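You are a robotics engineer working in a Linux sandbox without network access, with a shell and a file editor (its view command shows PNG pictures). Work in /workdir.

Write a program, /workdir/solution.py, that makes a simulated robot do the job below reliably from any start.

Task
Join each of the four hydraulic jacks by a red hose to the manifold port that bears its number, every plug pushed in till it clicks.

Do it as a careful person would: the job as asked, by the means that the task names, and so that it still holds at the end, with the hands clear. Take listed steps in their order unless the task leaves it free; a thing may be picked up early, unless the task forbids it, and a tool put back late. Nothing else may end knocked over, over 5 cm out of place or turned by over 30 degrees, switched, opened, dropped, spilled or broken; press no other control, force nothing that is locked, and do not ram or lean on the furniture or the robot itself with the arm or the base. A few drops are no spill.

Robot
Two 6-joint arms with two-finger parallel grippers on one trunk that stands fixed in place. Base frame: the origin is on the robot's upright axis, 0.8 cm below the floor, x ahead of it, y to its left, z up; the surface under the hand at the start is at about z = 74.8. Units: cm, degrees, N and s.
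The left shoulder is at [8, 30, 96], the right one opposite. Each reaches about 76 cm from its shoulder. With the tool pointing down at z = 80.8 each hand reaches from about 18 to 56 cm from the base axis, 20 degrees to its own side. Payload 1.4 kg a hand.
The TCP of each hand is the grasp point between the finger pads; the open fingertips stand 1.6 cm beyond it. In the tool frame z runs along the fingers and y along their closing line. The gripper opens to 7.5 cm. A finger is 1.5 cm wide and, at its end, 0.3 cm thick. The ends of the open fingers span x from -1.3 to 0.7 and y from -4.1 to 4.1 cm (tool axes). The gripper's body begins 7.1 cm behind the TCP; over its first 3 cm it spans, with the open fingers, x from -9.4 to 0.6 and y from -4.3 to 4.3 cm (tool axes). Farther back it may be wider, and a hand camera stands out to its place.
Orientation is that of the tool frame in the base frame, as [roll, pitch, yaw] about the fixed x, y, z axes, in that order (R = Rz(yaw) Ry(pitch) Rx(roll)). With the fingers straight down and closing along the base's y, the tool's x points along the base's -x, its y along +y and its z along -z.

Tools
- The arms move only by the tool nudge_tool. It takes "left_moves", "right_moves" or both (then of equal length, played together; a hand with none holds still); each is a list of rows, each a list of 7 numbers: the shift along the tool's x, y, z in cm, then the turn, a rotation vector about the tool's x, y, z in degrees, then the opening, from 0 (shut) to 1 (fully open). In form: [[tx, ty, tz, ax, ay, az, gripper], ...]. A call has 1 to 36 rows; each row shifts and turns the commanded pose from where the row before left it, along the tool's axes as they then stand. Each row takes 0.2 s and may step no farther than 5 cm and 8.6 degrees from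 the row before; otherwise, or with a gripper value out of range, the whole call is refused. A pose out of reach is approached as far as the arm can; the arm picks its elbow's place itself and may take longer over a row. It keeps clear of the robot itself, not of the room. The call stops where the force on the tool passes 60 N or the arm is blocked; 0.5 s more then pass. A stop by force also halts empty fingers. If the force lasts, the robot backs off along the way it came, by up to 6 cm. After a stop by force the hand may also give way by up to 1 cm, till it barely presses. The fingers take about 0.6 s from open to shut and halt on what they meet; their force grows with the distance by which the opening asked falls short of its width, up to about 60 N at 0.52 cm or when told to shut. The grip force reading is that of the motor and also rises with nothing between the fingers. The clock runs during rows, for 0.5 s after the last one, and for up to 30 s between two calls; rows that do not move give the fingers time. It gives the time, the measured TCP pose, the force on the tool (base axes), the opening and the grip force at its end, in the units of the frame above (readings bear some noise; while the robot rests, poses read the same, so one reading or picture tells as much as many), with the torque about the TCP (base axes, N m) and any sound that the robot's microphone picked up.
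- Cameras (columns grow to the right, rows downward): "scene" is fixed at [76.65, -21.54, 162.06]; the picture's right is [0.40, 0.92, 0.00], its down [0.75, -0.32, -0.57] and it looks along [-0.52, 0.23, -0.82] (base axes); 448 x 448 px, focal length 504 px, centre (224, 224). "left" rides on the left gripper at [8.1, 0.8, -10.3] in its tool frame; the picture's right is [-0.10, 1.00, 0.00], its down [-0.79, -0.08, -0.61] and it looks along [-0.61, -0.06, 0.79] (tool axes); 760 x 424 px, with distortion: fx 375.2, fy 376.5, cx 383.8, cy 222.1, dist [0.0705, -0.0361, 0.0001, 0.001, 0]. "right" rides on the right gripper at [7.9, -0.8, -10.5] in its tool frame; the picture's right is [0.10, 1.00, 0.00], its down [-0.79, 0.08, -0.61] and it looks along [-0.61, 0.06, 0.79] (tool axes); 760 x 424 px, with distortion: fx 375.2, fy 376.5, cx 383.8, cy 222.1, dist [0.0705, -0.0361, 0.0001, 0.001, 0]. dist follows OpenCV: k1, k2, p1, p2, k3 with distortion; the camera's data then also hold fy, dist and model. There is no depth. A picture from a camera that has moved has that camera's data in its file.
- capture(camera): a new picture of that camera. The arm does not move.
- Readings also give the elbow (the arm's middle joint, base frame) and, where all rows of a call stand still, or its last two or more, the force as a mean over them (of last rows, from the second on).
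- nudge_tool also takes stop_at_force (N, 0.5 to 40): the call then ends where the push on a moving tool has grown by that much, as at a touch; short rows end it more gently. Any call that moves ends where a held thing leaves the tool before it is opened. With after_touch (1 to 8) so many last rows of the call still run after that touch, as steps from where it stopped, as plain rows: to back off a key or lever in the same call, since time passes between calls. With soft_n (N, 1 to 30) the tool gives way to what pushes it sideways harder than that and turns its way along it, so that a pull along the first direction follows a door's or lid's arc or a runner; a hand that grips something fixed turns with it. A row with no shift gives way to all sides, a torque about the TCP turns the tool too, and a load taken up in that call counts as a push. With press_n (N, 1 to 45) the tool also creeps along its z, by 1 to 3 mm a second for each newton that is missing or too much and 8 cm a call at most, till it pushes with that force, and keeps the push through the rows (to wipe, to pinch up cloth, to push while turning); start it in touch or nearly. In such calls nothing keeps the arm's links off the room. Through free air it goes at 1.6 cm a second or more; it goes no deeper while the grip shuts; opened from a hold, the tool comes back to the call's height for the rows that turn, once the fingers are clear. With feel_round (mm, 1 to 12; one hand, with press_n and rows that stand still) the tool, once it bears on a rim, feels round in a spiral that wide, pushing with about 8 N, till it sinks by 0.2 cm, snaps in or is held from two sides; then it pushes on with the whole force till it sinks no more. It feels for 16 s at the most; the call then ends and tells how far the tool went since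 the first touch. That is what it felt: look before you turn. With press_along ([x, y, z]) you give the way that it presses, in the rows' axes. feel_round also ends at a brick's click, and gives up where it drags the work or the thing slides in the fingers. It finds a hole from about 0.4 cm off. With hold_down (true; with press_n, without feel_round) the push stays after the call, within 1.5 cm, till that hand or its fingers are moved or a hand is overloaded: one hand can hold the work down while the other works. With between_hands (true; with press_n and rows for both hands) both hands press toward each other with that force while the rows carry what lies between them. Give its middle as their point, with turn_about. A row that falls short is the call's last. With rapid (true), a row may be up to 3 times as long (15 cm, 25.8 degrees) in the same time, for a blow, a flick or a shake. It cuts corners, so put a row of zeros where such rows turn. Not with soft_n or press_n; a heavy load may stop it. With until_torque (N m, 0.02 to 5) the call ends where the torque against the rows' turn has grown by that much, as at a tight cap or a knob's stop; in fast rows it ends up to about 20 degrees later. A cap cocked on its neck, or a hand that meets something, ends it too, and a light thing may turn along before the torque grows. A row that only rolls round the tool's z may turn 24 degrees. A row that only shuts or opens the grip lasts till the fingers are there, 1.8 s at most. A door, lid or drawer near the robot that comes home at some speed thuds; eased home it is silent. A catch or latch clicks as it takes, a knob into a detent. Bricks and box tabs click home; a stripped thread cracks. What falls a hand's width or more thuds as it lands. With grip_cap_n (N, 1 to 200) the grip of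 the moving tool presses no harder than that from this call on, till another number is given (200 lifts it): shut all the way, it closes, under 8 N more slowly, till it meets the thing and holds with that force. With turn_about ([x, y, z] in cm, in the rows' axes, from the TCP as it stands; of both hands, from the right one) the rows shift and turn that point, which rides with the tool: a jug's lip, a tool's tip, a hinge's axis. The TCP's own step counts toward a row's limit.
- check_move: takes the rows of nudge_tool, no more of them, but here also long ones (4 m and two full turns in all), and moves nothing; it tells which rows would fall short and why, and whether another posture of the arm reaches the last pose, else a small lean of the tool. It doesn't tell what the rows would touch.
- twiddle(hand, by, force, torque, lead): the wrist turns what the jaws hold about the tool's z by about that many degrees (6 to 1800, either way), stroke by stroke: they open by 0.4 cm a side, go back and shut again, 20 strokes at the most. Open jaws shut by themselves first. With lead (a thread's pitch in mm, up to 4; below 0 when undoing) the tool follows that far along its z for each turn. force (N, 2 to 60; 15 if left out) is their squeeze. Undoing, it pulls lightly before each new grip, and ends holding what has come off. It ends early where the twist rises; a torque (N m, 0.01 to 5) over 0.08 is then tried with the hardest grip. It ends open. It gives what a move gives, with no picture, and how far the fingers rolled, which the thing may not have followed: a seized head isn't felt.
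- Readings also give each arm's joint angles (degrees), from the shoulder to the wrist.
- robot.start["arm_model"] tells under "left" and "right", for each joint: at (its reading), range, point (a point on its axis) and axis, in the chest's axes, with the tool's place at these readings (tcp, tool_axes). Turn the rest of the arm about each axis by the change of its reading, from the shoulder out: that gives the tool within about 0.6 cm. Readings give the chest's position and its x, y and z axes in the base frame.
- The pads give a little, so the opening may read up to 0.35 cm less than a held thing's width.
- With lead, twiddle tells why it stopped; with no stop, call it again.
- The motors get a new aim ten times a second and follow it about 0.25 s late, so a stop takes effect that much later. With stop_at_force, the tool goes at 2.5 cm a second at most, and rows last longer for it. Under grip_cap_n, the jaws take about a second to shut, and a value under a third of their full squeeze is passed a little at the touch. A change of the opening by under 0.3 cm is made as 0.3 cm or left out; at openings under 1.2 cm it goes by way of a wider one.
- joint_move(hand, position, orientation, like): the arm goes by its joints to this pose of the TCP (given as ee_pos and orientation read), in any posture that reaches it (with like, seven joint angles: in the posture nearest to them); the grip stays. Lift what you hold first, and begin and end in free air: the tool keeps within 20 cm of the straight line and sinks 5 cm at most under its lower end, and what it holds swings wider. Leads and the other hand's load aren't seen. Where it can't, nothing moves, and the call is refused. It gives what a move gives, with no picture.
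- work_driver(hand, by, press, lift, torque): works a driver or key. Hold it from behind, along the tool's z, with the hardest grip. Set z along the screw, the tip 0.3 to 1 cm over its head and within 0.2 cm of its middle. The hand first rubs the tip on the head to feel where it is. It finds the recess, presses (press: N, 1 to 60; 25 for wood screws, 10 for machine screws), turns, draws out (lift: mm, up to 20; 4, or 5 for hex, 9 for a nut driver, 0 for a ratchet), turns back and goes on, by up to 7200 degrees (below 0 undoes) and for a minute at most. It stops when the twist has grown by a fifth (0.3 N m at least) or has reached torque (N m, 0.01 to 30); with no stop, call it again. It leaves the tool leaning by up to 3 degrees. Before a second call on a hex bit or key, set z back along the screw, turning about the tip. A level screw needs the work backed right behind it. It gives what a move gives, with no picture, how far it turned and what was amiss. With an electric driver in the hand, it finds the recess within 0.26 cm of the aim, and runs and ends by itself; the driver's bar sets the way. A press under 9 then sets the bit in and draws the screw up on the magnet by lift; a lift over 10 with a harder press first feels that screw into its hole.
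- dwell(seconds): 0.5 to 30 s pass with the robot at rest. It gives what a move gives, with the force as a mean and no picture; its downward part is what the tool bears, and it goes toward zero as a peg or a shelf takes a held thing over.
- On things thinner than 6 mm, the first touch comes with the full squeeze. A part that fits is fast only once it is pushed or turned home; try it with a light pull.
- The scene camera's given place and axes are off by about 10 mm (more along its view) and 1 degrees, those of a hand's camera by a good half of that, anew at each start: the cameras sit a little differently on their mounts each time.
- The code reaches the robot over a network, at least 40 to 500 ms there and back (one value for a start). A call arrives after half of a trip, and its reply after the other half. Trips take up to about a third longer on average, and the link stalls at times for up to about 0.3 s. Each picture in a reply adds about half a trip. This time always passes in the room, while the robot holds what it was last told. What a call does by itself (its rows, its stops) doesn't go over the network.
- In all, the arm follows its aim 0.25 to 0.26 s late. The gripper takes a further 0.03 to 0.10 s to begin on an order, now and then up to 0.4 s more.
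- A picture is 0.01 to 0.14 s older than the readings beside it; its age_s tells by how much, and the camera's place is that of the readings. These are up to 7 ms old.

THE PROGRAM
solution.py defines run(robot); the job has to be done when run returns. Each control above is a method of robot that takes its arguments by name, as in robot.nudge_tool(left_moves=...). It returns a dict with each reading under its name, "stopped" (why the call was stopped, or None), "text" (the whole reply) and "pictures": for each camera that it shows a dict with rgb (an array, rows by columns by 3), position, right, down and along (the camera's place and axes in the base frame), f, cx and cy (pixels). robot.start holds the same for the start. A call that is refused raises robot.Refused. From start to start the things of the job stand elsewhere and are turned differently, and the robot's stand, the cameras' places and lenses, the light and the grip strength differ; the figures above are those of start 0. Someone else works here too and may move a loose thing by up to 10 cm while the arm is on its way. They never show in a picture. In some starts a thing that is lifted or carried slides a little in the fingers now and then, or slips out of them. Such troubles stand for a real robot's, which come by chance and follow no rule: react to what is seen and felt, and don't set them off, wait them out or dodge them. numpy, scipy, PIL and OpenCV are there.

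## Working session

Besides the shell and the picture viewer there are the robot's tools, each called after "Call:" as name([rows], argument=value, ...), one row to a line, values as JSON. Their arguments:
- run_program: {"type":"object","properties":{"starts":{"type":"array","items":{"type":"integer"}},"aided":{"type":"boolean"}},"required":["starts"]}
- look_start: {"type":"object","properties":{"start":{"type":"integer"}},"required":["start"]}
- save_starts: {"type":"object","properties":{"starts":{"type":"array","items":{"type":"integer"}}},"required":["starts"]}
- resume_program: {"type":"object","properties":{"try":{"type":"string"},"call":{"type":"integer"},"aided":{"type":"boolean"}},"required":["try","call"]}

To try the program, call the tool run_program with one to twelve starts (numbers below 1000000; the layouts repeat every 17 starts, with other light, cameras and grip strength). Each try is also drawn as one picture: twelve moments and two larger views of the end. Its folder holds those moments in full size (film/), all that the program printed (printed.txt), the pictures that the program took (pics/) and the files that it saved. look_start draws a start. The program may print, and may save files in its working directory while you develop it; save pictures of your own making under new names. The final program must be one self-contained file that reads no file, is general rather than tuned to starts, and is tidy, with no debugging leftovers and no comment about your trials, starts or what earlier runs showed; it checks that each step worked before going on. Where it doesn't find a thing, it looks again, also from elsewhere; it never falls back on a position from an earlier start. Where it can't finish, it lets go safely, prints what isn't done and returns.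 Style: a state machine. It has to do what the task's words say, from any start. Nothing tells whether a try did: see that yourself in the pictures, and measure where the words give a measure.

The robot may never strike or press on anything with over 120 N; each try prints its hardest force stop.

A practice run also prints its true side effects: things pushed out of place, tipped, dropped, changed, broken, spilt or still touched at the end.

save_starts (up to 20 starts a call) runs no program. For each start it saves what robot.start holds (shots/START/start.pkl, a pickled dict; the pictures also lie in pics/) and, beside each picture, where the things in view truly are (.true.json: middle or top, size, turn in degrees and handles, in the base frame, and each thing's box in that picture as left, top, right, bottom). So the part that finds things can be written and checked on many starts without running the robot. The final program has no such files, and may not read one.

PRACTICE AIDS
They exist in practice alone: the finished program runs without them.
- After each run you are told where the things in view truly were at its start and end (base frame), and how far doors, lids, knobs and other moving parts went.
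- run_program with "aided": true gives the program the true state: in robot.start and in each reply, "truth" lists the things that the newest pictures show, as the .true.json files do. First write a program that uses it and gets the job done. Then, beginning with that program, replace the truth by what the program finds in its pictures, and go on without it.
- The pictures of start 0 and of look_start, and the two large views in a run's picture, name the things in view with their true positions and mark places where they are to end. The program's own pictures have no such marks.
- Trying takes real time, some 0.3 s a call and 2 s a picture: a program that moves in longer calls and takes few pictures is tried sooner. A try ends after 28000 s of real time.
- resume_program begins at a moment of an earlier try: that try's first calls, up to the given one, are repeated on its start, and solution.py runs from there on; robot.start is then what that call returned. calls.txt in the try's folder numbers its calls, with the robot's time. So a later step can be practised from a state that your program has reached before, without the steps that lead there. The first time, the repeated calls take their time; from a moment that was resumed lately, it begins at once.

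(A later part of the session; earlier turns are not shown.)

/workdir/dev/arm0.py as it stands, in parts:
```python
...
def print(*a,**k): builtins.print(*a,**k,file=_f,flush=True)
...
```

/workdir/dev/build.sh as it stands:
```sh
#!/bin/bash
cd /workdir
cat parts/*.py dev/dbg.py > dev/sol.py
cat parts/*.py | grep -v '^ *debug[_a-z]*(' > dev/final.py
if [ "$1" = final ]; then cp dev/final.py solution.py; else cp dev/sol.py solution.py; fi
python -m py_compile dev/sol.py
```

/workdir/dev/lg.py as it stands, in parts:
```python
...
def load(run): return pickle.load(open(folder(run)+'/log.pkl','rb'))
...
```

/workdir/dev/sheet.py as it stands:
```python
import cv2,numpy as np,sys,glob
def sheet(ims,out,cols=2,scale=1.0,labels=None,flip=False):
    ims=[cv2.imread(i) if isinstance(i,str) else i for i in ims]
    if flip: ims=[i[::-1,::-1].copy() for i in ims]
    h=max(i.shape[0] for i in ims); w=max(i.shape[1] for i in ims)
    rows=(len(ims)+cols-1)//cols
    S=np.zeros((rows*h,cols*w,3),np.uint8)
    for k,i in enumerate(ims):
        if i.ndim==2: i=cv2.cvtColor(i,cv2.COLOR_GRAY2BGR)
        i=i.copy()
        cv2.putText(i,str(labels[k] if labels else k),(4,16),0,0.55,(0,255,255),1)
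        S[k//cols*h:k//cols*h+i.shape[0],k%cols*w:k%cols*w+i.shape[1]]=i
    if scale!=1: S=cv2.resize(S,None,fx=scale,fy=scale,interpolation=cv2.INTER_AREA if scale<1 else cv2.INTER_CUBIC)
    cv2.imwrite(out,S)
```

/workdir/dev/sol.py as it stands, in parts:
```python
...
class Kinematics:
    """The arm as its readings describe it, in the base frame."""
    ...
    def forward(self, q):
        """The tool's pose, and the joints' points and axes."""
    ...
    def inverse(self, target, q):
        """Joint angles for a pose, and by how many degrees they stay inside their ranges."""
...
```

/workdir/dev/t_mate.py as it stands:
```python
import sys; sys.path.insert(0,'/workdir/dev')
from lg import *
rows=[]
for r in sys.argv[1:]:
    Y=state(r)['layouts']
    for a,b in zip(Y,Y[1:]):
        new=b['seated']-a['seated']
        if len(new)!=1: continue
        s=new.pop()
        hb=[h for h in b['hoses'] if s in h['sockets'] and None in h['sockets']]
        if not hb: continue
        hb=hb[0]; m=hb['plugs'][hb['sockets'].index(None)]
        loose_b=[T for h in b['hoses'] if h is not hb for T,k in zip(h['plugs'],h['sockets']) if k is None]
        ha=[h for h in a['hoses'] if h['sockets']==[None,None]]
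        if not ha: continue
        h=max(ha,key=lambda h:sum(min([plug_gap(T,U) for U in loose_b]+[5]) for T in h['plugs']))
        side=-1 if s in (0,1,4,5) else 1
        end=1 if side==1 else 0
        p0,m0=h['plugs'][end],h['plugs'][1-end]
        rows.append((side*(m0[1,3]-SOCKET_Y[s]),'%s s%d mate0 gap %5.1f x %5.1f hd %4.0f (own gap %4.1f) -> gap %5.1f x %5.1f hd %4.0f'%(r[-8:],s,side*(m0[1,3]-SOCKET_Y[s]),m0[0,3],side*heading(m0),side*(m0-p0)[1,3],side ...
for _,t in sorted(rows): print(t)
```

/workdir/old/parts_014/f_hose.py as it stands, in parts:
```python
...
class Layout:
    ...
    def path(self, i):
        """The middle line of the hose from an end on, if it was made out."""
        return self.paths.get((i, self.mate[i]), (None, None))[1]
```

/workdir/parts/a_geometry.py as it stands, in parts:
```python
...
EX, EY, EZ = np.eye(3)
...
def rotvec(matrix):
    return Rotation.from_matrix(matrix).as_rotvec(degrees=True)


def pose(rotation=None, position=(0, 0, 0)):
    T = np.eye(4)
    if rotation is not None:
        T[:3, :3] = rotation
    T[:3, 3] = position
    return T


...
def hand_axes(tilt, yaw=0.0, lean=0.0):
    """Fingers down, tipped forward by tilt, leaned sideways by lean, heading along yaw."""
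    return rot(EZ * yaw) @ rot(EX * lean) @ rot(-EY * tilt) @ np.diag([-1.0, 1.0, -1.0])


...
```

```bash
cd /workdir && python dev/lay.py $(for r in $(cat dev/firsts.txt); do echo $r:0; done) && cat dev/lg.py && diff old/parts_020/g_space.py parts/g_space.py | head -150
```

```text
import sys,pickle,glob; sys.path.insert(0,'/workdir/dev')
from sol import *
from sheet import sheet
def folder(run): return sorted(glob.glob(f'/workdir/runs/*{run}'))[-1]
def load(run): return pickle.load(open(folder(run)+'/log.pkl','rb'))
def state(run): return pickle.load(open(folder(run)+'/state.pkl','rb'))
def getview(e):
    v=View.__new__(View); v.rgb=cv2.imdecode(e['jpg'],1); v.K=e['K']; v.dist=e['dist']; v.given=e['given']; v.T=e['T']; v.q=e['q']
    v.size=np.array(v.rgb.shape[1::-1]); v.clear=cv2.imdecode(e['clear'],0); v.tone=tones(v); return v
def getarms(start,xs):
    class R: pass
    r=R(); r.start=start; arms=[Arm(r,s) for s in ('left','right')]
    for a,x in zip(arms,xs): a.calibration.x=x
    return arms
def gethoses(y):
    out=[]
    for d in y['hoses']: h=Hose.__new__(Hose); h.traced=True; h.guesses=[T for T,s in zip(d["plugs"],d["sure"]) if s is None]; h.__dict__.update(d); out.append(h)
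    return out
def overlay(im,v,T,col=(0,255,0)):
    P,Tn=plug_edges(apply(inv(T),v.T[:3,3]))
    for p,t in zip(P,Tn):
        a,b=v.project(apply(T,[p-0.08*t,p+0.08*t])); cv2.line(im,tuple(np.int32(a*16)),tuple(np.int32(b*16)),col,1,cv2.LINE_AA,4)
if __name__=='__main__':
    L=load(sys.argv[1]); Y=state(sys.argv[1])['layouts']; ims=[]; idx=[int(a) for a in sys.argv[2:]]
    for i in idx:
        e=L[i]; v=getview(e); im=v.rgb[...,::-1].copy()
        if e['marks'] is not None:
            for p in e['marks'][1]: cv2.circle(im,tuple(np.int32(p)),3,(0,255,0),1)
        for y in Y:
            if i in y['views']:
                for h in y['hoses']:
                    cv2.polylines(im,[np.int32(v.project(h['line'])*16)],False,(255,255,0),1,cv2.LINE_AA,4)
                    for T in h['plugs']: cv2.circle(im,tuple(np.int32(v.project(T[:3,3]))),2,(255,0,0),-1)
        ims.append(im)
    sheet(ims,'/workdir/v/show.png',min(2,len(ims)),1.0 if len(ims)<=4 else 0.8,labels=idx,flip=True)
10a11
> GRIP_COSTS = np.array([0.12 * abs(turn) + 0.3 * (tilt - 30) for turn, tilt in GRIPS])
11a13
> READY_GAPS = (5, 6.5, 8, 9.5)  # a loose end that lies so far beside its mate's socket stays about where it is
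13c15,16
< Step = collections.namedtuple("Step", "cost trouble hose end socket arm grip")
---
> # An end of a hose is taken to its socket, or laid ready on a spot; after is the hose as it is then likely to lie.
> Step = collections.namedtuple("Step", "cost trouble hose end socket spot after arm grip")
44,46c47,52
<     """The fixed and the loose parts of a hose as balls, without the plug and the first stretch at an end."""
<     line = hose.line if end is None else hose.line_from(end)[int(skip / HOSE_STEP):]
<     fixed, loose = [np.zeros((0, 4))], [np.c_[line, np.full(len(line), HOSE_RADIUS)]]
---
>     """The fixed, the hanging and the lying parts of a hose as balls, without the plug and the first stretch at an end."""
>     run = HOSE_STEP * np.arange(len(hose.line))
>     doubt = np.minimum(0.15 * np.minimum(run, run[::-1]), 0 if hose.traced else 1.5)
>     balls = np.c_[hose.line_from(end), HOSE_RADIUS + doubt][run >= (0 if end is None else skip)]
>     hangs = balls[:, 2] > PLUG_Z + 0.6
>     fixed, lying = [balls[:0]], [balls[~hangs]]
48,49c54,55
<         (loose if hose.sockets[other] is None else fixed).append(plug_balls(hose.plugs[other]))
<     return np.vstack(fixed), np.vstack(loose)
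---
>         (lying if hose.sockets[other] is None else fixed).append(plug_balls(hose.plugs[other]))
>     return np.vstack(fixed), balls[hangs], np.vstack(lying)
52,53c58,59
< def clutter(hoses, own, end, skip):
<     """The fixed and the loose balls of all hoses that an end of one of them has to mind."""
---
> def clutter(hoses, own, end, skip=5.0):
>     """The balls of all hoses that an end of one of them has to mind."""
57,59c63,66
< def ball_distance(points, balls):
<     """The least distance from points to balls; points without a height count at any height."""
<     return (cdist(points, balls[:, :points.shape[1]]) - balls[:, 3]).min(initial=9.0)
---
> def ball_distance(clouds, balls):
>     """The least distance from each cloud of points to balls; points without a height count at any height."""
>     gaps = cdist(clouds.reshape(-1, clouds.shape[-1]), balls[:, :clouds.shape[-1]]) - balls[:, 3]
>     return gaps.reshape(len(clouds), -1).min(1, initial=9.0)
62,66c69,73
< def rig_distance(points):
<     x, y, z = points.T
<     aside = np.abs(y[:, None] - SOCKET_Y)
<     jacks = np.maximum(np.hypot(x - 5, aside[:, IS_JACK].min(1)) - JACK_RADIUS, z - 7)
<     sockets = np.maximum(np.hypot(aside.min(1), z) - 1.3, -x)
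---
> def rig_distance(clouds):
>     x, y, z = np.moveaxis(clouds, -1, 0)
>     aside = np.abs(y[..., None] - SOCKET_Y)
>     jacks = np.maximum(np.hypot(x - 5, aside[..., IS_JACK].min(-1)) - JACK_RADIUS, z - 7)
>     sockets = np.maximum(np.hypot(aside.min(-1), z) - 1.3, -x)
68c75
<     return np.min([jacks, sockets, manifold, plate])
---
>     return np.min([jacks, sockets, manifold, plate], (0, -1))
71,86c78,109
< def hand_trouble(hand, width, balls, plug=None):
<     """What it costs to lower the hand to a pose, and to lift a plug from there, for the things that are near."""
<     fixed, loose = balls
<     points = apply(hand, hand_points(width))
<     hard = min(rig_distance(points), ball_distance(points, fixed))
<     column = apply(hand, [[x, y, 1.6] for x in (-0.5, 0.6) for y in np.linspace(-1, 1, 7) * (width / 2 + 0.15)])
<     if plug is not None:
<         column = np.vstack([column, plug_balls(plug)[:-2, :3]])
<     soft = ball_distance(column[:, :2], np.vstack(balls)) - 0.15
<     return BARRED * (hard < 0.2) + CROWDED * (soft < 0) + 10 * max(0, 1 - hard) + 8 * max(0, 0.9 - soft)
< 
< 
< def grip_trouble(plug, balls):
<     """The cost of each of the GRIPS on a plug."""
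<     return np.array([hand_trouble(grip_pose(plug, turn, tilt), grip_width(turn), balls, plug)
<                      + 0.12 * abs(turn) + 0.3 * (tilt - 30) for turn, tilt in GRIPS])
---
> class Room:
>     """The room that the hand needs to come down to each of some poses, and to lift a plug from there."""
> 
>     def __init__(self, hands, widths, plugs=()):
>         widths = np.broadcast_to(widths, len(hands))
>         tips = np.array([[x, y, 1.6] for x in (-0.5, 0.6) for y in np.linspace(-0.5, 0.5, 7)])
>         self.points = np.array([apply(hand, hand_points(width)) for hand, width in zip(hands, widths)])
>         self.column = np.array([apply(hand, tips * [1, width + 0.3, 1])[:, :2] for hand, width in zip(hands, widths)])
>         if plugs:
>             self.column = np.hstack([self.column, [plug_balls(plug)[:-2, :2] for plug in plugs]])
>         self.rig = rig_distance(self.points)
> 
>     @classmethod
>     def for_grips(cls, plugs, grips=GRIPS):
>         return cls(*zip(*[(grip_pose(plug, *grip), grip_width(grip[0]), plug) for plug in plugs for grip in grips]))
> 
>     def trouble(self, balls, rig=True):
>         """What each pose costs for the things that are near."""
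>         fixed, hanging, lying = balls
>         hard = np.minimum(ball_distance(self.points, fixed), self.rig if rig else 9)
>         high = np.minimum(ball_distance(self.column, hanging) - 0.9, ball_distance(self.column, fixed) - 0.15)
>         low = ball_distance(self.column, lying) - 0.15
>         return (np.select([hard < 0.2, high < 0, low < 0], [BARRED, 1.5 * CROWDED, CROWDED], 0)
>                 + 10 * np.maximum(0, 1 - hard) + 8 * np.maximum(0, np.maximum(1.3 - high, 0.9 - low)))
> 
> 
> def way_out(plug, hanging):
>     """The shift along the table after which a plug rises without catching on the sockets or a hanging hose."""
>     shifts = np.outer(np.arange(0, 4.1, 0.5), -plug[:3, 0] * [1, 1, 0])
>     gaps = ball_distance(plug_balls(plug)[-3:, :2] + shifts[:, None, :2], hanging)
>     shift = shifts[np.minimum(gaps, 1.2).argmax()]
>     return shift - max(0.5, (tip_of(plug) + shift)[0] + 1.5) * EX
99c122
<     """Orders the plugs that are left so that each is likely to lie free when its turn comes."""
---
>     """Shares out the hoses and orders the plugs that are left, so that each is likely to lie free when its turn comes."""
103,109c126,128
<         self.hoses = tuple(sorted(hoses, key=lambda hose: -hose.line[:, 1].mean()))
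<         taken = {socket for hose in hoses for socket in hose.sockets}
<         pairs = sorted({tuple(sorted(pair)) for pair in partner.items()}, key=lambda pair: -SOCKET_Y[list(pair)].sum())
<         free = iter(pair for pair in pairs if not taken & set(pair))
<         self.pairs = [next((pair for pair in pairs if set(pair) & set(hose.sockets)), None) or next(free)
<                       for hose in self.hoses]
<         for method in (self.rest, self.nearness, self.reach, self.after):
---
>         self.hoses = tuple(sorted(hoses, key=lambda hose: -sum(hose.plugs)[1, 3]))
>         self.pairs = sorted({tuple(sorted(pair)) for pair in partner.items()}, key=lambda pair: -SOCKET_Y[list(pair)].sum())
>         for method in (self.rest, self.moves, self.room, self.nearness, self.fetch):
112,125c131,140
<     def options(self, hoses):
<         """Each step that could come next, with the cost of it and of all that follows."""
<         half_done = sum(len(hose.loose_ends()) == 1 for hose in hoses)
<         for k, (hose, pair) in enumerate(zip(hoses, self.pairs)):
<             for end in hose.loose_ends():
<                 socket = pair[1 - end] if pair[end] in hose.sockets else pair[end]
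<                 fetch, bring = self.reach(hose, end, socket)
<                 nearness = np.array([self.nearness(hose, end, other) for other in hoses])
<                 trouble = fetch + nearness.max(0)
<                 arm, grip = np.unravel_index((trouble + bring).argmin(), trouble.shape)
<                 cost = (min(trouble[arm, grip], 0.7 * BARRED) + 15 * (nearness[:, grip] >= CROWDED).sum() + bring[arm, 0]
<                         + 0.15 * plug_gap(hose.plugs[end], seated_pose(socket)) + 2 * half_done
<                         + 0.97 * self.rest(hoses[:k] + (self.after(hose, end, socket),) + hoses[k + 1:]))
<                 yield Step(cost, trouble[arm, grip], hose, end, socket, self.arms[arm], GRIPS[grip])
---
>     def steps(self):
>         """Each step that could come next. The loose hoses go to the free pairs of sockets in about the order they lie."""
>         begun = [next((pair for pair in self.pairs if set(pair) & set(hose.sockets)), None) for hose in self.hoses]
>         free = [pair for pair in self.pairs if pair not in begun]
>         for order in itertools.permutations(range(len(free))):
>             changes = np.abs(np.arange(len(free)) - order)
>             if (changes <= 1).all():
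>                 rest = (free[k] for k in order)
>                 for step in self.options(self.hoses, tuple(pair or next(rest) for pair in begun)):
>                     yield step._replace(cost=step.cost + 3 * changes.sum())
127,128c142,169
```

View /workdir/v/show.png

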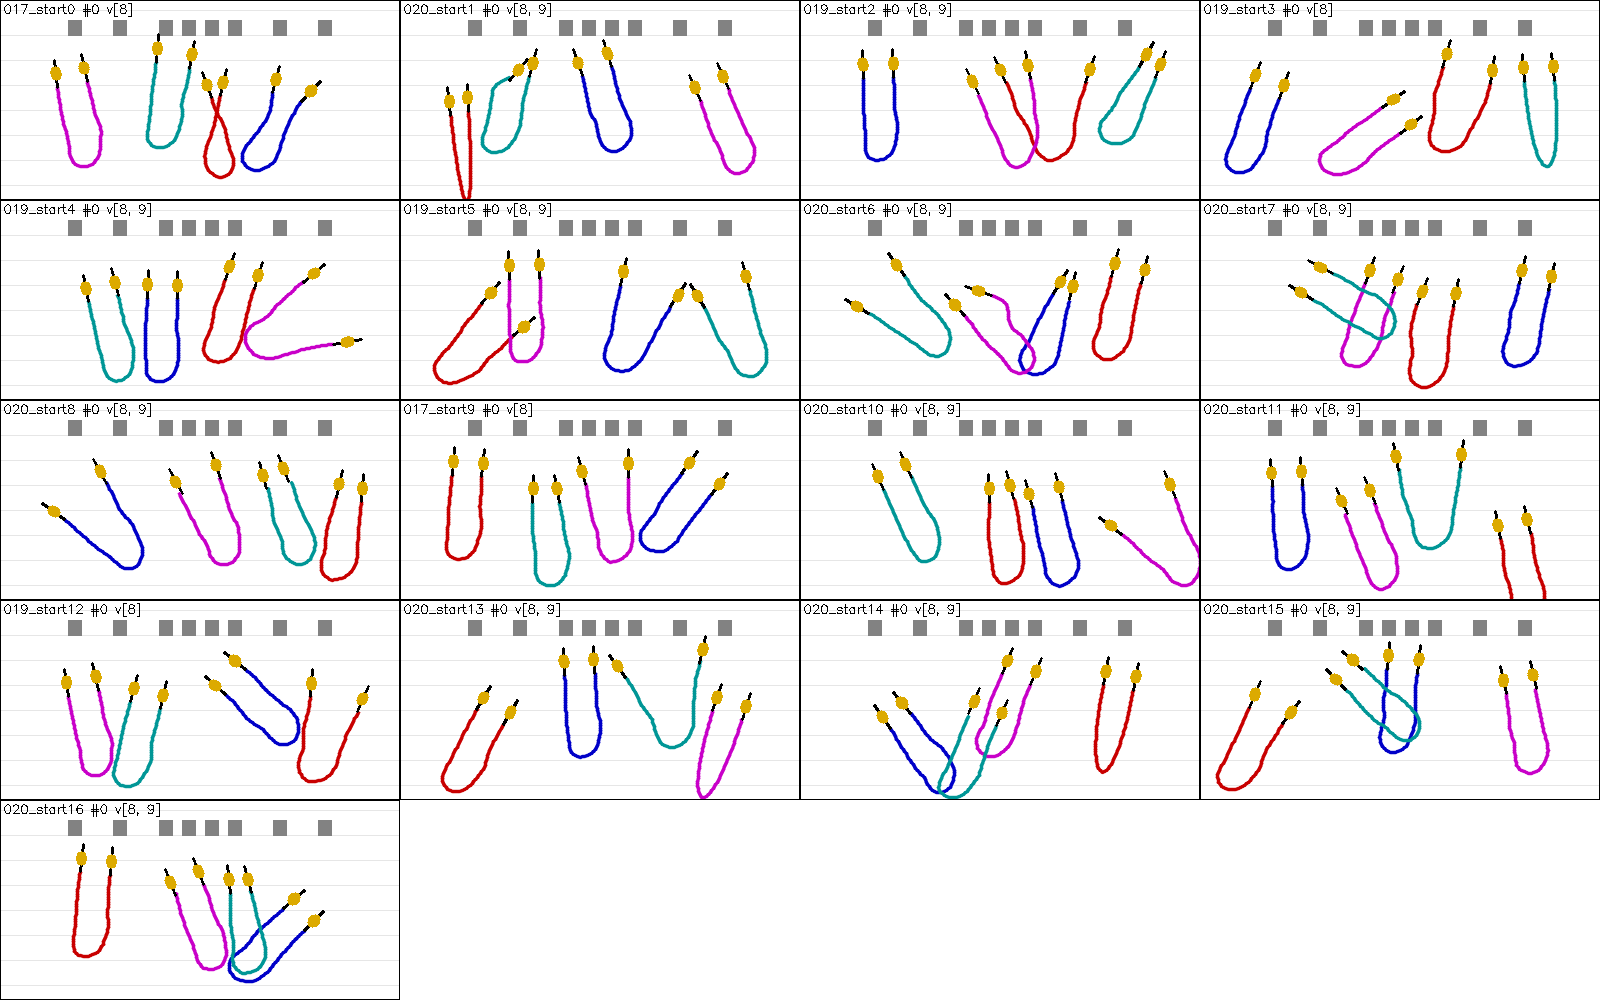

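```bash
cd /workdir && cp -r parts old/parts_021 && cat parts/a_geometry.py > solution.py && cat >> solution.py <<'EOF'

def run(robot):
    import pickle
    s=robot.start; out=[]
    at=pose(Rotation.from_euler('xyz',s['left_orientation'],degrees=True).as_matrix(),s['left_ee_pos'])
    for tilt,z,yaw,y in itertools.product((30,20),(76.5,87),(-70,-35,0,35,70),(-5,8,20,30,40)):
        g=pose(hand_axes(tilt,yaw),[46,y,z])
        rows=[[*((g-at)[:3,3]@at[:3,:3]),*rotvec(at[:3,:3].T@g[:3,:3]),0.4]]+[[*(-EX@g[:3,:3]),0,0,0,0.4]]*26
        r=robot.check_move(left_moves=np.array(rows).tolist())
        out.append(((tilt,z,yaw,y),r['text']))
    print(out[12])
    pickle.dump((out,s),open('cm.pkl','wb'))
EOF
```

```text
(no output)
```

Call:
run_program(starts=[0], aided=true)

```text
start 0: the program ran to its end; ended at 7 s after 100 calls; force stops 0; side effects: none; picture: runs/022_start0/film.png
truly, at the start (base frame, cm): red hydraulic hose middle [30.1, 24.3, 75.4]; hose plug middle [42.0, 24.1, 75.8], turned -74.0 degrees; hose plug middle [40.6, 29.7, 75.8], turned -80.0 degrees; red hydraulic hose middle [34.3, 7.8, 75.4]; hose plug middle [45.2, 3.1, 75.8], turned -99.0 degrees; hose plug middle [46.2, 10.1, 75.8], turned -93.0 degrees; red hydraulic hose middle [28.7, -2.9, 75.5]; hose plug middle [39.4, -0.5, 76.0], turned 112.0 degrees; hose plug middle [39.9, -3.7, 75.8], turned 78.0 degrees; red hydraulic hose middle [29.6, -12.9, 75.9]; hose plug middle [40.6, -13.9, 76.0], turned -105.0 degrees; hose plug middle [38.7, -21.2, 75.8], turned -132.0 degrees; top plate middle [40.5, 41.0, 75.9], turned -88.0 degrees; gear wheel middle [24.8, 46.0, 75.5], turned -68.0 degrees; candle holder middle [33.5, 56.3, 76.0], turned -88.0 degrees
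truly, at the end (base frame, cm): red hydraulic hose middle [30.1, 24.3, 75.4]; hose plug middle [42.0, 24.1, 75.8], turned -74.0 degrees; hose plug middle [40.6, 29.7, 75.8], turned -80.0 degrees; red hydraulic hose middle [34.3, 7.8, 75.4]; hose plug middle [45.2, 3.1, 75.8], turned -99.0 degrees; hose plug middle [46.2, 10.1, 75.8], turned -93.0 degrees; red hydraulic hose middle [28.7, -2.9, 75.5]; hose plug middle [39.4, -0.5, 76.0], turned 112.0 degrees; hose plug middle [39.9, -3.7, 75.8], turned 78.0 degrees; red hydraulic hose middle [29.6, -12.9, 75.9]; hose plug middle [40.6, -13.9, 76.0], turned -105.0 degrees; hose plug middle [38.7, -21.2, 75.8], turned -132.0 degrees; top plate middle [40.5, 41.0, 75.9], turned -88.0 degrees; gear wheel middle [24.8, 46.0, 75.5], turned -68.0 degrees; candle holder middle [33.5, 56.3, 76.0], turned -88.0 degrees
((30, 76.5, 0, 20), "left hand would fall short: row 16, 17, 18, 19, 20, 21, 22, 23, 24, 25, 26, 27 (row 16: the arm would meet the robot's body; short by 0.5 cm and 0.0 degrees; no clear posture reaches the last pose from here; it does with the tool turned by [0.0, 30.0, 0.0] degrees about the base axes)")
```

```bash
cd /workdir && bash dev/build.sh && cat > dev/t_cm.py <<'EOF'
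import sys; sys.path.insert(0,'/workdir/dev')
from lg import *
out,s=pickle.load(open('/workdir/runs/022_start0/cm.pkl','rb'))
K=Kinematics(s,'left')
for (tilt,z,yaw,y),t in out:
    m=re.search(r'row ([\d, ]+)\(row \d+: ([^;]*)',t)
    if not m: continue
    rows=[int(k) for k in re.findall(r'\d+',m.group(1))]
    k=27
    while k-1 in rows: k-=1
    x=46-(k-1)
    if 27 not in rows or tilt!=30: continue
    g=pose(hand_axes(tilt,yaw),[x,y,z]); q,room=K.inverse(g,K.home); T,P,A=K.forward(q)
    print(tilt,z,yaw,y,'x',x,rows[0],m.group(2)[-26:],'room %.0f'%room,'q',q.round(0),'wrist',P[4].round(0),P[3].round(0))
EOF
python dev/t_cm.py
```

```text
30 76.5 -70 -5 x 23 24 ould meet the robot's body room 49 q [ 63.  29. 126.  -4.  87.  -6.] wrist [23. -4. 95.] [ 20.   3. 100.]
30 76.5 -70 8 x 23 24 ould meet the robot's body room 23 q [ 49.  13. 152. -13.  80. -18.] wrist [24. 10. 95.] [ 19.  15. 100.]
30 76.5 -70 20 x 23 24 ould meet the robot's body room 9 q [ 20.   1. 166.  -7.  68. -45.] wrist [25. 23. 94.] [ 19.  25. 100.]
30 76.5 -70 30 x 23 24 ould meet the robot's body room 14 q [-15.   2. 161.  13.  60. -85.] wrist [25. 35. 93.] [ 21.  34. 100.]
30 76.5 -70 40 x 23 24 ould meet the robot's body room 2 q [ -43.   15.  146.   32.   63. -116.] wrist [24. 47. 92.] [ 23.  45. 100.]
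30 76.5 -35 -5 x 28 19 ould meet the robot's body room 58 q [ 61.  33. 117.   2. 102.  22.] wrist [26. -5. 95.] [ 23.   1. 100.]
30 76.5 -35 8 x 28 19 ould meet the robot's body room 30 q [ 47.  18. 145. -12.  96.  10.] wrist [27.  8. 95.] [ 22.  13. 100.]
30 76.5 -35 20 x 28 19 ould meet the robot's body room 14 q [ 22.   7. 161. -17.  84. -11.] wrist [28. 21. 95.] [ 21.  24. 100.]
30 76.5 -35 30 x 28 19 ould meet the robot's body room 13 q [ -8.   4. 162.  -9.  70. -39.] wrist [28. 33. 95.] [ 21.  32. 100.]
30 76.5 -35 40 x 22 25 ould meet the robot's body room 16 q [-46.   5. 159.  11.  60. -79.] wrist [21. 45. 93.] [ 18.  42. 100.]
30 76.5 0 -5 x 31 16 ould meet the robot's body room 62 q [ 60.  40. 103.  21. 116.  56.] wrist [28. -8. 94.] [ 25.  -3. 100.]
30 76.5 0 8 x 31 16 ould meet the robot's body room 41 q [ 47.  23. 134.   1. 111.  43.] wrist [29.  5. 95.] [ 25.  10. 100.]
30 76.5 0 20 x 31 16 ould meet the robot's body room 21 q [ 26.  12. 154. -13. 103.  23.] wrist [30. 18. 95.] [ 23.  21. 100.]
30 76.5 0 30 x 31 16 ould meet the robot's body room 15 q [ -0.   8. 160. -18.  90.  -0.] wrist [30. 30. 95.] [ 23.  30. 100.]
30 76.5 0 40 x 31 16 ould meet the robot's body room 21 q [-26.  12. 154. -13.  77. -23.] wrist [30. 42. 95.] [ 23.  39. 100.]
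30 76.5 35 -5 x 29 18 ould meet the robot's body room 19 q [ 63.  47.  88.  49. 120.  99.] wrist [ 27. -11.  93.] [ 26.  -8. 100.]
30 76.5 35 8 x 29 18 ould meet the robot's body room 32 q [ 52.  28. 124.  26. 120.  86.] wrist [28.  2. 93.] [ 25.   6. 101.]
30 76.5 35 20 x 29 18 ould meet the robot's body room 27 q [ 33.  13. 148.   6. 118.  65.] wrist [29. 15. 94.] [ 24.  18. 100.]
30 76.5 35 30 x 29 18 ould meet the robot's body room 15 q [  8.   6. 160.  -9. 110.  39.] wrist [29. 27. 95.] [ 22.  28. 100.]
30 76.5 35 40 x 29 18 ould meet the robot's body room 16 q [-21.   8. 159. -16.  97.  12.] wrist [29. 39. 95.] [ 22.  36. 100.]
30 76.5 70 -5 x 46 1 end (1 is at the shoulder) room -180 q [ 46.  90.   4.  99. 117. 119.] wrist [ 45. -10.  92.] [ 43.  -8. 100.]
30 76.5 70 8 x 33 14 end (1 is at the shoulder) room -1 q [ 46.  40. 103.  51. 117. 119.] wrist [34.  1. 92.] [ 33.   2. 100.]
30 76.5 70 20 x 23 24 ould meet the robot's body room 2 q [ 43.  15. 146.  32. 117. 116.] wrist [24. 13. 92.] [ 23.  15. 100.]
30 76.5 70 30 x 23 24 ould meet the robot's body room 14 q [ 15.   2. 161.  13. 120.  85.] wrist [25. 25. 93.] [ 21.  26. 100.]
30 76.5 70 40 x 23 24 ould meet the robot's body room 9 q [-20.   1. 166.  -7. 112.  45.] wrist [25. 37. 94.] [ 19.  35. 100.]
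30 87 -70 -5 x 20 27 ould meet the robot's body room 55 q [ 68.  11. 120.  18.  89.  -2.] wrist [ 20.  -4. 106.] [ 17.   3. 110.]
30 87 -70 8 x 20 27 ould meet the robot's body room 30 q [ 55. -14. 145.  20.  83. -13.] wrist [ 20.   9. 106.] [ 16.  15. 110.]
30 87 -70 20 x 20 27 ould meet the robot's body room 20 q [ 25. -35. 155.  38.  69. -41.] wrist [ 22.  23. 105.] [ 16.  25. 110.]
30 87 -70 30 x 20 27 ould meet the robot's body room 24 q [-19. -29. 151.  57.  60. -89.] wrist [ 22.  36. 104.] [ 18.  34. 111.]
30 87 -70 40 x 21 26 end (1 is at the shoulder) room -2 q [ -47.   -7.  137.   64.   63. -120.] wrist [ 22.  47. 103.] [ 21.  46. 111.]
30 87 -35 20 x 24 23 ould meet the robot's body room 21 q [ 27. -30. 154.  26.  86.  -7.] wrist [ 23.  21. 106.] [ 17.  24. 110.]
30 87 0 30 x 26 21 ould meet the robot's body room 20 q [ -0. -32. 155.  27.  90.  -0.] wrist [ 25.  30. 106.] [ 18.  30. 110.]
30 87 35 40 x 24 23 ould meet the robot's body room 21 q [-27. -30. 154.  26.  94.   7.] wrist [ 23.  39. 106.] [ 17.  36. 110.]
30 87 70 -5 x 46 1 end (1 is at the shoulder) room -180 q [ 46.  83.  -4. 112. 117. 118.] wrist [ 44.  -8. 102.] [ 42.  -6. 110.]
30 87 70 8 x 33 14 end (1 is at the shoulder) room -1 q [ 46.  28.  95.  71. 117. 119.] wrist [ 34.   1. 103.] [ 33.   2. 111.]
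30 87 70 20 x 21 26 end (1 is at the shoulder) room -2 q [ 47.  -7. 137.  64. 117. 120.] wrist [ 22.  13. 103.] [ 21.  14. 111.]
30 87 70 30 x 20 27 ould meet the robot's body room 24 q [ 19. -29. 151.  57. 120.  89.] wrist [ 22.  24. 104.] [ 18.  26. 111.]
30 87 70 40 x 20 27 ould meet the robot's body room 20 q [-25. -35. 155.  38. 111.  41.] wrist [ 22.  37. 105.] [ 16.  35. 110.]
```

```bash
cd /workdir && python dev/t_mate.py $(ls runs | grep -E '^0(17|19|20|21)_') | cut -c1-110
```

```text
9_start3 s2 mate0 gap  -5.6 x -13.0 hd  -55 (own gap  3.6) -> gap  -1.3 x  -2.0 hd  -35
7_start0 s5 mate0 gap  -5.4 x -10.0 hd  -20 (own gap -3.2) -> gap  -0.6 x  -2.2 hd  -31
9_start2 s7 mate0 gap  -4.3 x  -3.9 hd  -32 (own gap  2.8) -> gap  -0.6 x  -2.2 hd  -28
9_start1 s6 mate0 gap  -2.8 x -10.6 hd   24 (own gap  5.6) -> gap   3.3 x  -2.4 hd  -11
9_start2 s2 mate0 gap  -1.5 x  -9.3 hd   26 (own gap 11.0) -> gap -14.4 x -11.0 hd  -52
9_start1 s0 mate0 gap  -1.3 x -12.4 hd   -4 (own gap  3.7) -> gap   8.9 x  -7.1 hd   35
7_start9 s5 mate0 gap  -1.2 x  -5.7 hd    0 (own gap  9.3) -> gap   5.1 x  -2.2 hd   -5
9_start1 s4 mate0 gap  -0.8 x  -3.7 hd  -15 (own gap  5.9) -> gap   2.2 x  -2.1 hd  -22
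_start14 s2 mate0 gap  -0.4 x  -8.9 hd  -44 (own gap -4.2) -> gap   2.1 x  -2.2 hd  -20
9_start3 s0 mate0 gap   1.6 x -10.2 hd   22 (own gap  5.7) -> gap   8.0 x  -2.3 hd   10
7_start0 s2 mate0 gap   1.6 x  -2.7 hd   -5 (own gap  7.0) -> gap   5.0 x  -2.4 hd   -2
7_start9 s0 mate0 gap   1.7 x  -5.7 hd    6 (own gap  6.0) -> gap   5.6 x  -2.0 hd    3
7_start0 s0 mate0 gap   1.8 x  -6.5 hd  -13 (own gap  5.8) -> gap   3.9 x  -2.4 hd   -7
_start12 s5 mate0 gap   1.8 x -11.4 hd   -5 (own gap  5.7) -> gap   4.5 x  -2.2 hd   -9
1_start6 s7 mate0 gap   1.9 x  -5.6 hd  -12 (own gap  5.9) -> gap   6.8 x  -2.3 hd    4
_start16 s5 mate0 gap   1.9 x  -8.1 hd  -68 (own gap  1.7) -> gap   2.5 x  -2.0 hd  -32
1_start6 s2 mate0 gap   2.2 x -14.0 hd   43 (own gap  4.7) -> gap  11.3 x  -4.3 hd   21
0_start1 s1 mate0 gap   2.5 x  -5.6 hd   13 (own gap  2.7) -> gap   4.6 x  -2.2 hd   -8
9_start1 s1 mate0 gap   2.6 x  -5.6 hd   14 (own gap  2.8) -> gap   4.7 x  -2.3 hd   -5
_start12 s7 mate0 gap   2.7 x  -9.7 hd   -5 (own gap 10.3) -> gap   5.1 x  -2.2 hd   -1
_start10 s7 mate0 gap   2.8 x -18.2 hd   48 (own gap 11.9) -> gap  11.7 x  -5.2 hd   33
_start12 s7 mate0 gap   2.8 x  -9.7 hd   -4 (own gap 10.4) -> gap   5.2 x  -2.0 hd   -1
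_start13 s1 mate0 gap   3.3 x  -7.9 hd   -8 (own gap -4.1) -> gap   4.8 x  -2.3 hd   -3
9_start4 s2 mate0 gap   3.6 x  -9.9 hd   -2 (own gap  6.0) -> gap   5.7 x  -2.7 hd    2
9_start2 s0 mate0 gap   3.6 x  -5.7 hd   -1 (own gap  6.0) -> gap   5.2 x  -2.2 hd    1
1_start2 s0 mate0 gap   3.7 x  -5.7 hd   -1 (own gap  6.0) -> gap   5.1 x  -2.3 hd    0
_start16 s1 mate0 gap   4.2 x  -7.3 hd   -6 (own gap -2.5) -> gap  -9.3 x  -7.7 hd  -68
1_start8 s2 mate0 gap   4.2 x  -6.2 hd   -0 (own gap -4.9) -> gap  -7.4 x  -5.1 hd  -72
_start13 s5 mate0 gap   4.2 x  -7.9 hd   20 (own gap 19.8) -> gap   6.8 x  -4.8 hd   10
1_start6 s0 mate0 gap   4.2 x  -6.0 hd  -36 (own gap  7.8) -> gap   7.0 x  -2.2 hd    9
0_start7 s5 mate0 gap   4.3 x -11.7 hd   10 (own gap  6.7) -> gap   6.9 x  -2.3 hd   -5
9_start4 s5 mate0 gap   4.8 x  -8.1 hd   17 (own gap  5.7) -> gap   8.0 x  -3.2 hd   14
1_start9 s5 mate0 gap   4.8 x  -5.2 hd    1 (own gap 12.6) -> gap   7.3 x  -2.2 hd    7
0_start7 s2 mate0 gap   4.9 x  -7.2 hd    2 (own gap 11.6) -> gap   6.6 x  -2.5 hd    7
1_start7 s7 mate0 gap   4.9 x  -8.4 hd    1 (own gap 10.1) -> gap   7.0 x  -2.8 hd    8
_start13 s3 mate0 gap   4.9 x  -5.4 hd    4 (own gap  6.0) -> gap   5.9 x  -3.5 hd    8
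_start14 s0 mate0 gap   5.2 x -12.6 hd  -60 (own gap  3.6) -> gap   6.8 x  -1.8 hd  -34
7_start5 s7 mate0 gap   5.6 x -12.3 hd   30 (own gap  9.9) -> gap   8.5 x  -3.2 hd   15
9_start5 s7 mate0 gap   5.6 x -12.2 hd   31 (own gap  9.8) -> gap   8.2 x  -3.3 hd   16
1_start7 s3 mate0 gap   5.9 x  -3.7 hd  -10 (own gap  7.1) -> gap   6.5 x  -2.6 hd    6
_start16 s7 mate0 gap   6.0 x -13.0 hd  -44 (own gap  4.1) -> gap   7.6 x  -3.3 hd   10
_start12 s0 mate0 gap   6.1 x  -2.3 hd    4 (own gap  6.2) -> gap   7.2 x  -3.2 hd    9
1_start2 s2 mate0 gap   6.2 x  -8.3 hd    3 (own gap 11.4) -> gap   8.1 x  -4.0 hd   17
1_start9 s2 mate0 gap   6.3 x -10.9 hd   -1 (own gap  4.4) -> gap   8.9 x  -2.4 hd   26
_start12 s2 mate0 gap   6.4 x -10.7 hd  -14 (own gap  5.8) -> gap   8.7 x  -2.9 hd   16
_start12 s2 mate0 gap   6.4 x -10.7 hd  -17 (own gap  5.9) -> gap   8.5 x  -3.1 hd   14
7_start9 s2 mate0 gap   6.5 x -10.8 hd   -1 (own gap  4.5) -> gap   9.7 x  -2.8 hd   12
_start15 s1 mate0 gap   6.5 x  -5.1 hd  -48 (own gap  3.3) -> gap   6.6 x  -4.1 hd    7
_start14 s5 mate0 gap   6.6 x  -7.7 hd   17 (own gap 11.8) -> gap   9.5 x  -5.5 hd   28
7_start9 s7 mate0 gap   7.0 x  -5.5 hd  -35 (own gap  5.9) -> gap   7.8 x  -2.4 hd    8
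1_start7 s5 mate0 gap   7.1 x  -4.2 hd  -11 (own gap  4.6) -> gap   6.9 x  -2.3 hd   -4
_start16 s0 mate0 gap   7.2 x  -5.1 hd    5 (own gap  6.0) -> gap   8.4 x  -3.5 hd   17
1_start7 s1 mate0 gap   7.4 x -12.8 hd   27 (own gap  5.3) -> gap   4.8 x  -2.2 hd   -4
0_start6 s5 mate0 gap   7.5 x -11.7 hd   30 (own gap  3.7) -> gap  12.2 x  -4.8 hd   34
1_start0 s7 mate0 gap   7.7 x -10.5 hd  -41 (own gap -3.0) -> gap   7.4 x  -6.8 hd   27
1_start6 s5 mate0 gap   7.7 x -10.2 hd   15 (own gap  2.9) -> gap  10.1 x  -2.9 hd   21
9_start4 s0 mate0 gap   8.0 x  -9.4 hd  -13 (own gap  5.9) -> gap   9.3 x  -5.6 hd   27
0_start7 s0 mate0 gap   9.0 x  -6.5 hd  -60 (own gap  4.0) -> gap   9.1 x  -4.3 hd   20
7_start0 s7 mate0 gap   9.8 x  -8.9 hd  -16 (own gap  6.9) -> gap   9.1 x  -7.9 hd   51
0_start8 s5 mate0 gap   9.8 x  -6.7 hd  -21 (own gap  4.1) -> gap  10.2 x  -4.3 hd   24
_start11 s1 mate0 gap   9.9 x -11.0 hd  -20 (own gap  5.7) -> gap  11.6 x  -6.8 hd   35
1_start2 s5 mate0 gap  10.0 x  -6.1 hd   18 (own gap -2.5) -> gap  -6.7 x  -4.4 hd  -63
1_start8 s5 mate0 gap  10.0 x  -6.7 hd  -24 (own gap  4.2) -> gap  10.2 x  -4.4 hd   24
_start10 s6 mate0 gap  10.1 x -11.8 hd   14 (own gap  5.9) -> gap  12.3 x  -4.9 hd   33
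_start16 s6 mate0 gap  10.2 x  -8.9 hd    5 (own gap  3.9) -> gap  10.0 x  -2.3 hd    8
_start10 s1 mate0 gap  10.7 x  -1.3 hd  -24 (own gap -14.2) -> gap  -8.7 x  -7.0 hd  -68
7_start5 s2 mate0 gap  11.2 x  -6.1 hd    1 (own gap  6.0) -> gap  12.1 x  -5.0 hd   17
9_start5 s2 mate0 gap  11.2 x  -6.1 hd    1 (own gap  6.0) -> gap  12.1 x  -5.0 hd   17
9_start5 s6 mate0 gap  11.3 x  -7.4 hd  -10 (own gap 10.5) -> gap  11.1 x  -6.8 hd   32
9_start3 s5 mate0 gap  11.6 x  -7.0 hd    9 (own gap  9.2) -> gap  11.8 x  -5.5 hd   11
9_start5 s3 mate0 gap  11.7 x -14.7 hd   13 (own gap 11.2) -> gap  13.7 x -12.0 hd   57
0_start6 s1 mate0 gap  11.8 x -11.2 hd  -70 (own gap  4.8) -> gap  12.7 x  -6.8 hd   12
1_start0 s5 mate0 gap  12.9 x -14.1 hd   -4 (own gap  3.7) -> gap  14.5 x -10.5 hd   55
_start12 s6 mate0 gap  13.1 x -10.8 hd   49 (own gap  4.2) -> gap  14.0 x  -9.9 hd   50
1_start0 s1 mate0 gap  13.7 x  -1.6 hd   32 (own gap -7.3) -> gap   7.4 x  -3.6 hd   10
_start13 s5 mate0 gap  13.7 x  -3.0 hd   13 (own gap 17.1) -> gap  12.5 x  -4.4 hd   28
_start14 s6 mate0 gap  14.5 x  -5.2 hd  -23 (own gap  5.7) -> gap  14.9 x  -4.1 hd   21
_start13 s1 mate0 gap  14.8 x  -4.9 hd   -1 (own gap  6.0) -> gap  13.7 x  -5.4 hd   33
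1_start2 s4 mate0 gap  15.6 x  -6.9 hd   17 (own gap 12.3) -> gap  15.4 x  -6.7 hd   41
_start16 s1 mate0 gap  16.1 x  -9.7 hd  -16 (own gap  3.9) -> gap  13.3 x  -6.9 hd   37
_start11 s6 mate0 gap  16.8 x  -4.4 hd   12 (own gap 13.1) -> gap  14.0 x  -6.3 hd   30
_start10 s1 mate0 gap  18.1 x -10.0 hd  -15 (own gap  4.3) -> gap  14.3 x  -9.3 hd   40
_start15 s6 mate0 gap  18.2 x  -4.1 hd   -3 (own gap  6.1) -> gap  14.5 x  -6.8 hd   39
_start13 s4 mate0 gap  18.4 x  -3.1 hd   12 (own gap 17.1) -> gap  14.2 x  -6.3 hd   40
0_start8 s1 mate0 gap  19.1 x  -6.1 hd  -20 (own gap  8.0) -> gap  13.9 x  -7.9 hd   43
7_start5 s3 mate0 gap  19.7 x -11.1 hd  -14 (own gap 11.4) -> gap  17.8 x -10.5 hd   56
0_start1 s6 mate0 gap  20.4 x  -5.6 hd   18 (own gap  5.9) -> gap  13.7 x  -7.7 hd   46
_start13 s3 mate0 gap  20.9 x -12.6 hd  -32 (own gap  5.3) -> gap  19.4 x -11.1 hd   64
9_start2 s6 mate0 gap  21.4 x  -9.2 hd   26 (own gap  5.4) -> gap  18.9 x  -9.9 hd   56
_start16 s3 mate0 gap  21.6 x  -4.6 hd   -6 (own gap  6.1) -> gap  15.2 x  -8.3 hd   48
1_start9 s4 mate0 gap  21.6 x  -9.6 hd   37 (own gap  5.7) -> gap  16.9 x -11.6 hd   51
_start10 s3 mate0 gap  22.1 x  -8.4 hd   24 (own gap  5.5) -> gap  14.1 x  -8.3 hd   45
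_start10 s3 mate0 gap  22.1 x  -8.4 hd   24 (own gap  5.5) -> gap  15.7 x  -9.9 hd   52
0_start1 s4 mate0 gap  22.2 x  -8.3 hd  -25 (own gap  5.6) -> gap  14.9 x  -9.8 hd   51
_start11 s4 mate0 gap  23.4 x -17.1 hd  -11 (own gap  5.9) -> gap  19.5 x -14.8 hd   74
_start11 s3 mate0 gap  23.5 x  -7.6 hd    1 (own gap  6.0) -> gap  16.9 x  -9.6 hd   56
_start14 s3 mate0 gap  24.2 x -17.7 hd   78 (own gap  1.0) -> gap  18.6 x -14.3 hd   77
_start15 s4 mate0 gap  24.4 x  -8.0 hd  -12 (own gap  6.0) -> gap  18.0 x -10.0 hd   56
_start14 s4 mate0 gap  24.8 x  -8.4 hd    9 (own gap  5.9) -> gap  17.2 x -10.8 hd   58
_start12 s3 mate0 gap  24.9 x  -8.1 hd    0 (own gap  7.2) -> gap  15.6 x -10.3 hd   53
_start14 s4 mate0 gap  24.9 x  -8.4 hd   11 (own gap  5.9) -> gap  17.0 x -10.7 hd   59
_start16 s4 mate0 gap  24.9 x -15.3 hd   61 (own gap  3.1) -> gap  11.0 x  -4.0 hd   23
_start14 s1 mate0 gap  26.2 x -16.0 hd   52 (own gap 14.9) -> gap  26.3 x -16.5 hd   82
0_start6 s3 mate0 gap  26.4 x -14.2 hd   59 (own gap  7.9) -> gap  11.0 x  -4.0 hd   25
1_start0 s3 mate0 gap  26.5 x  -7.5 hd    7 (own gap  5.6) -> gap  15.9 x  -9.5 hd   50
0_start6 s4 mate0 gap  26.7 x  -7.1 hd   13 (own gap  6.0) -> gap  14.4 x  -7.4 hd   43
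1_start9 s3 mate0 gap  26.9 x  -5.4 hd   -6 (own gap  6.0) -> gap  15.8 x  -9.1 hd   45
0_start8 s3 mate0 gap  26.9 x -15.3 hd   52 (own gap  9.3) -> gap  15.1 x -12.3 hd   63
_start15 s3 mate0 gap  27.0 x -11.9 hd  -26 (own gap  7.2) -> gap  19.2 x -12.2 hd   65
_start13 s4 mate0 gap  27.0 x -14.3 hd   17 (own gap  5.6) -> gap  19.9 x -14.4 hd   73
9_start4 s4 mate0 gap  27.2 x -21.4 hd   82 (own gap  6.7) -> gap  20.6 x -18.6 hd   86
0_start1 s3 mate0 gap  27.9 x -13.3 hd    6 (own gap  3.8) -> gap  19.7 x -14.6 hd   61
0_start7 s4 mate0 gap  28.0 x  -8.3 hd   12 (own gap  5.9) -> gap  16.8 x -11.4 hd   61
1_start8 s0 mate0 gap  28.2 x  -6.0 hd  -20 (own gap  8.1) -> gap  15.5 x  -9.3 hd   45
9_start3 s4 mate0 gap  28.5 x  -6.1 hd   -3 (own gap  6.1) -> gap  17.8 x  -9.3 hd   54
1_start8 s4 mate0 gap  30.3 x -10.7 hd    6 (own gap  4.8) -> gap  16.3 x -12.2 hd   52
0_start8 s4 mate0 gap  30.5 x -10.4 hd    2 (own gap  4.8) -> gap  15.9 x -11.6 hd   59
_start10 s4 mate0 gap  31.9 x -10.1 hd  -22 (own gap 11.9) -> gap  15.1 x -11.2 hd   54
_start10 s6 mate0 gap  32.9 x  -7.5 hd    5 (own gap 14.7) -> gap  30.1 x -15.1 hd   86
```

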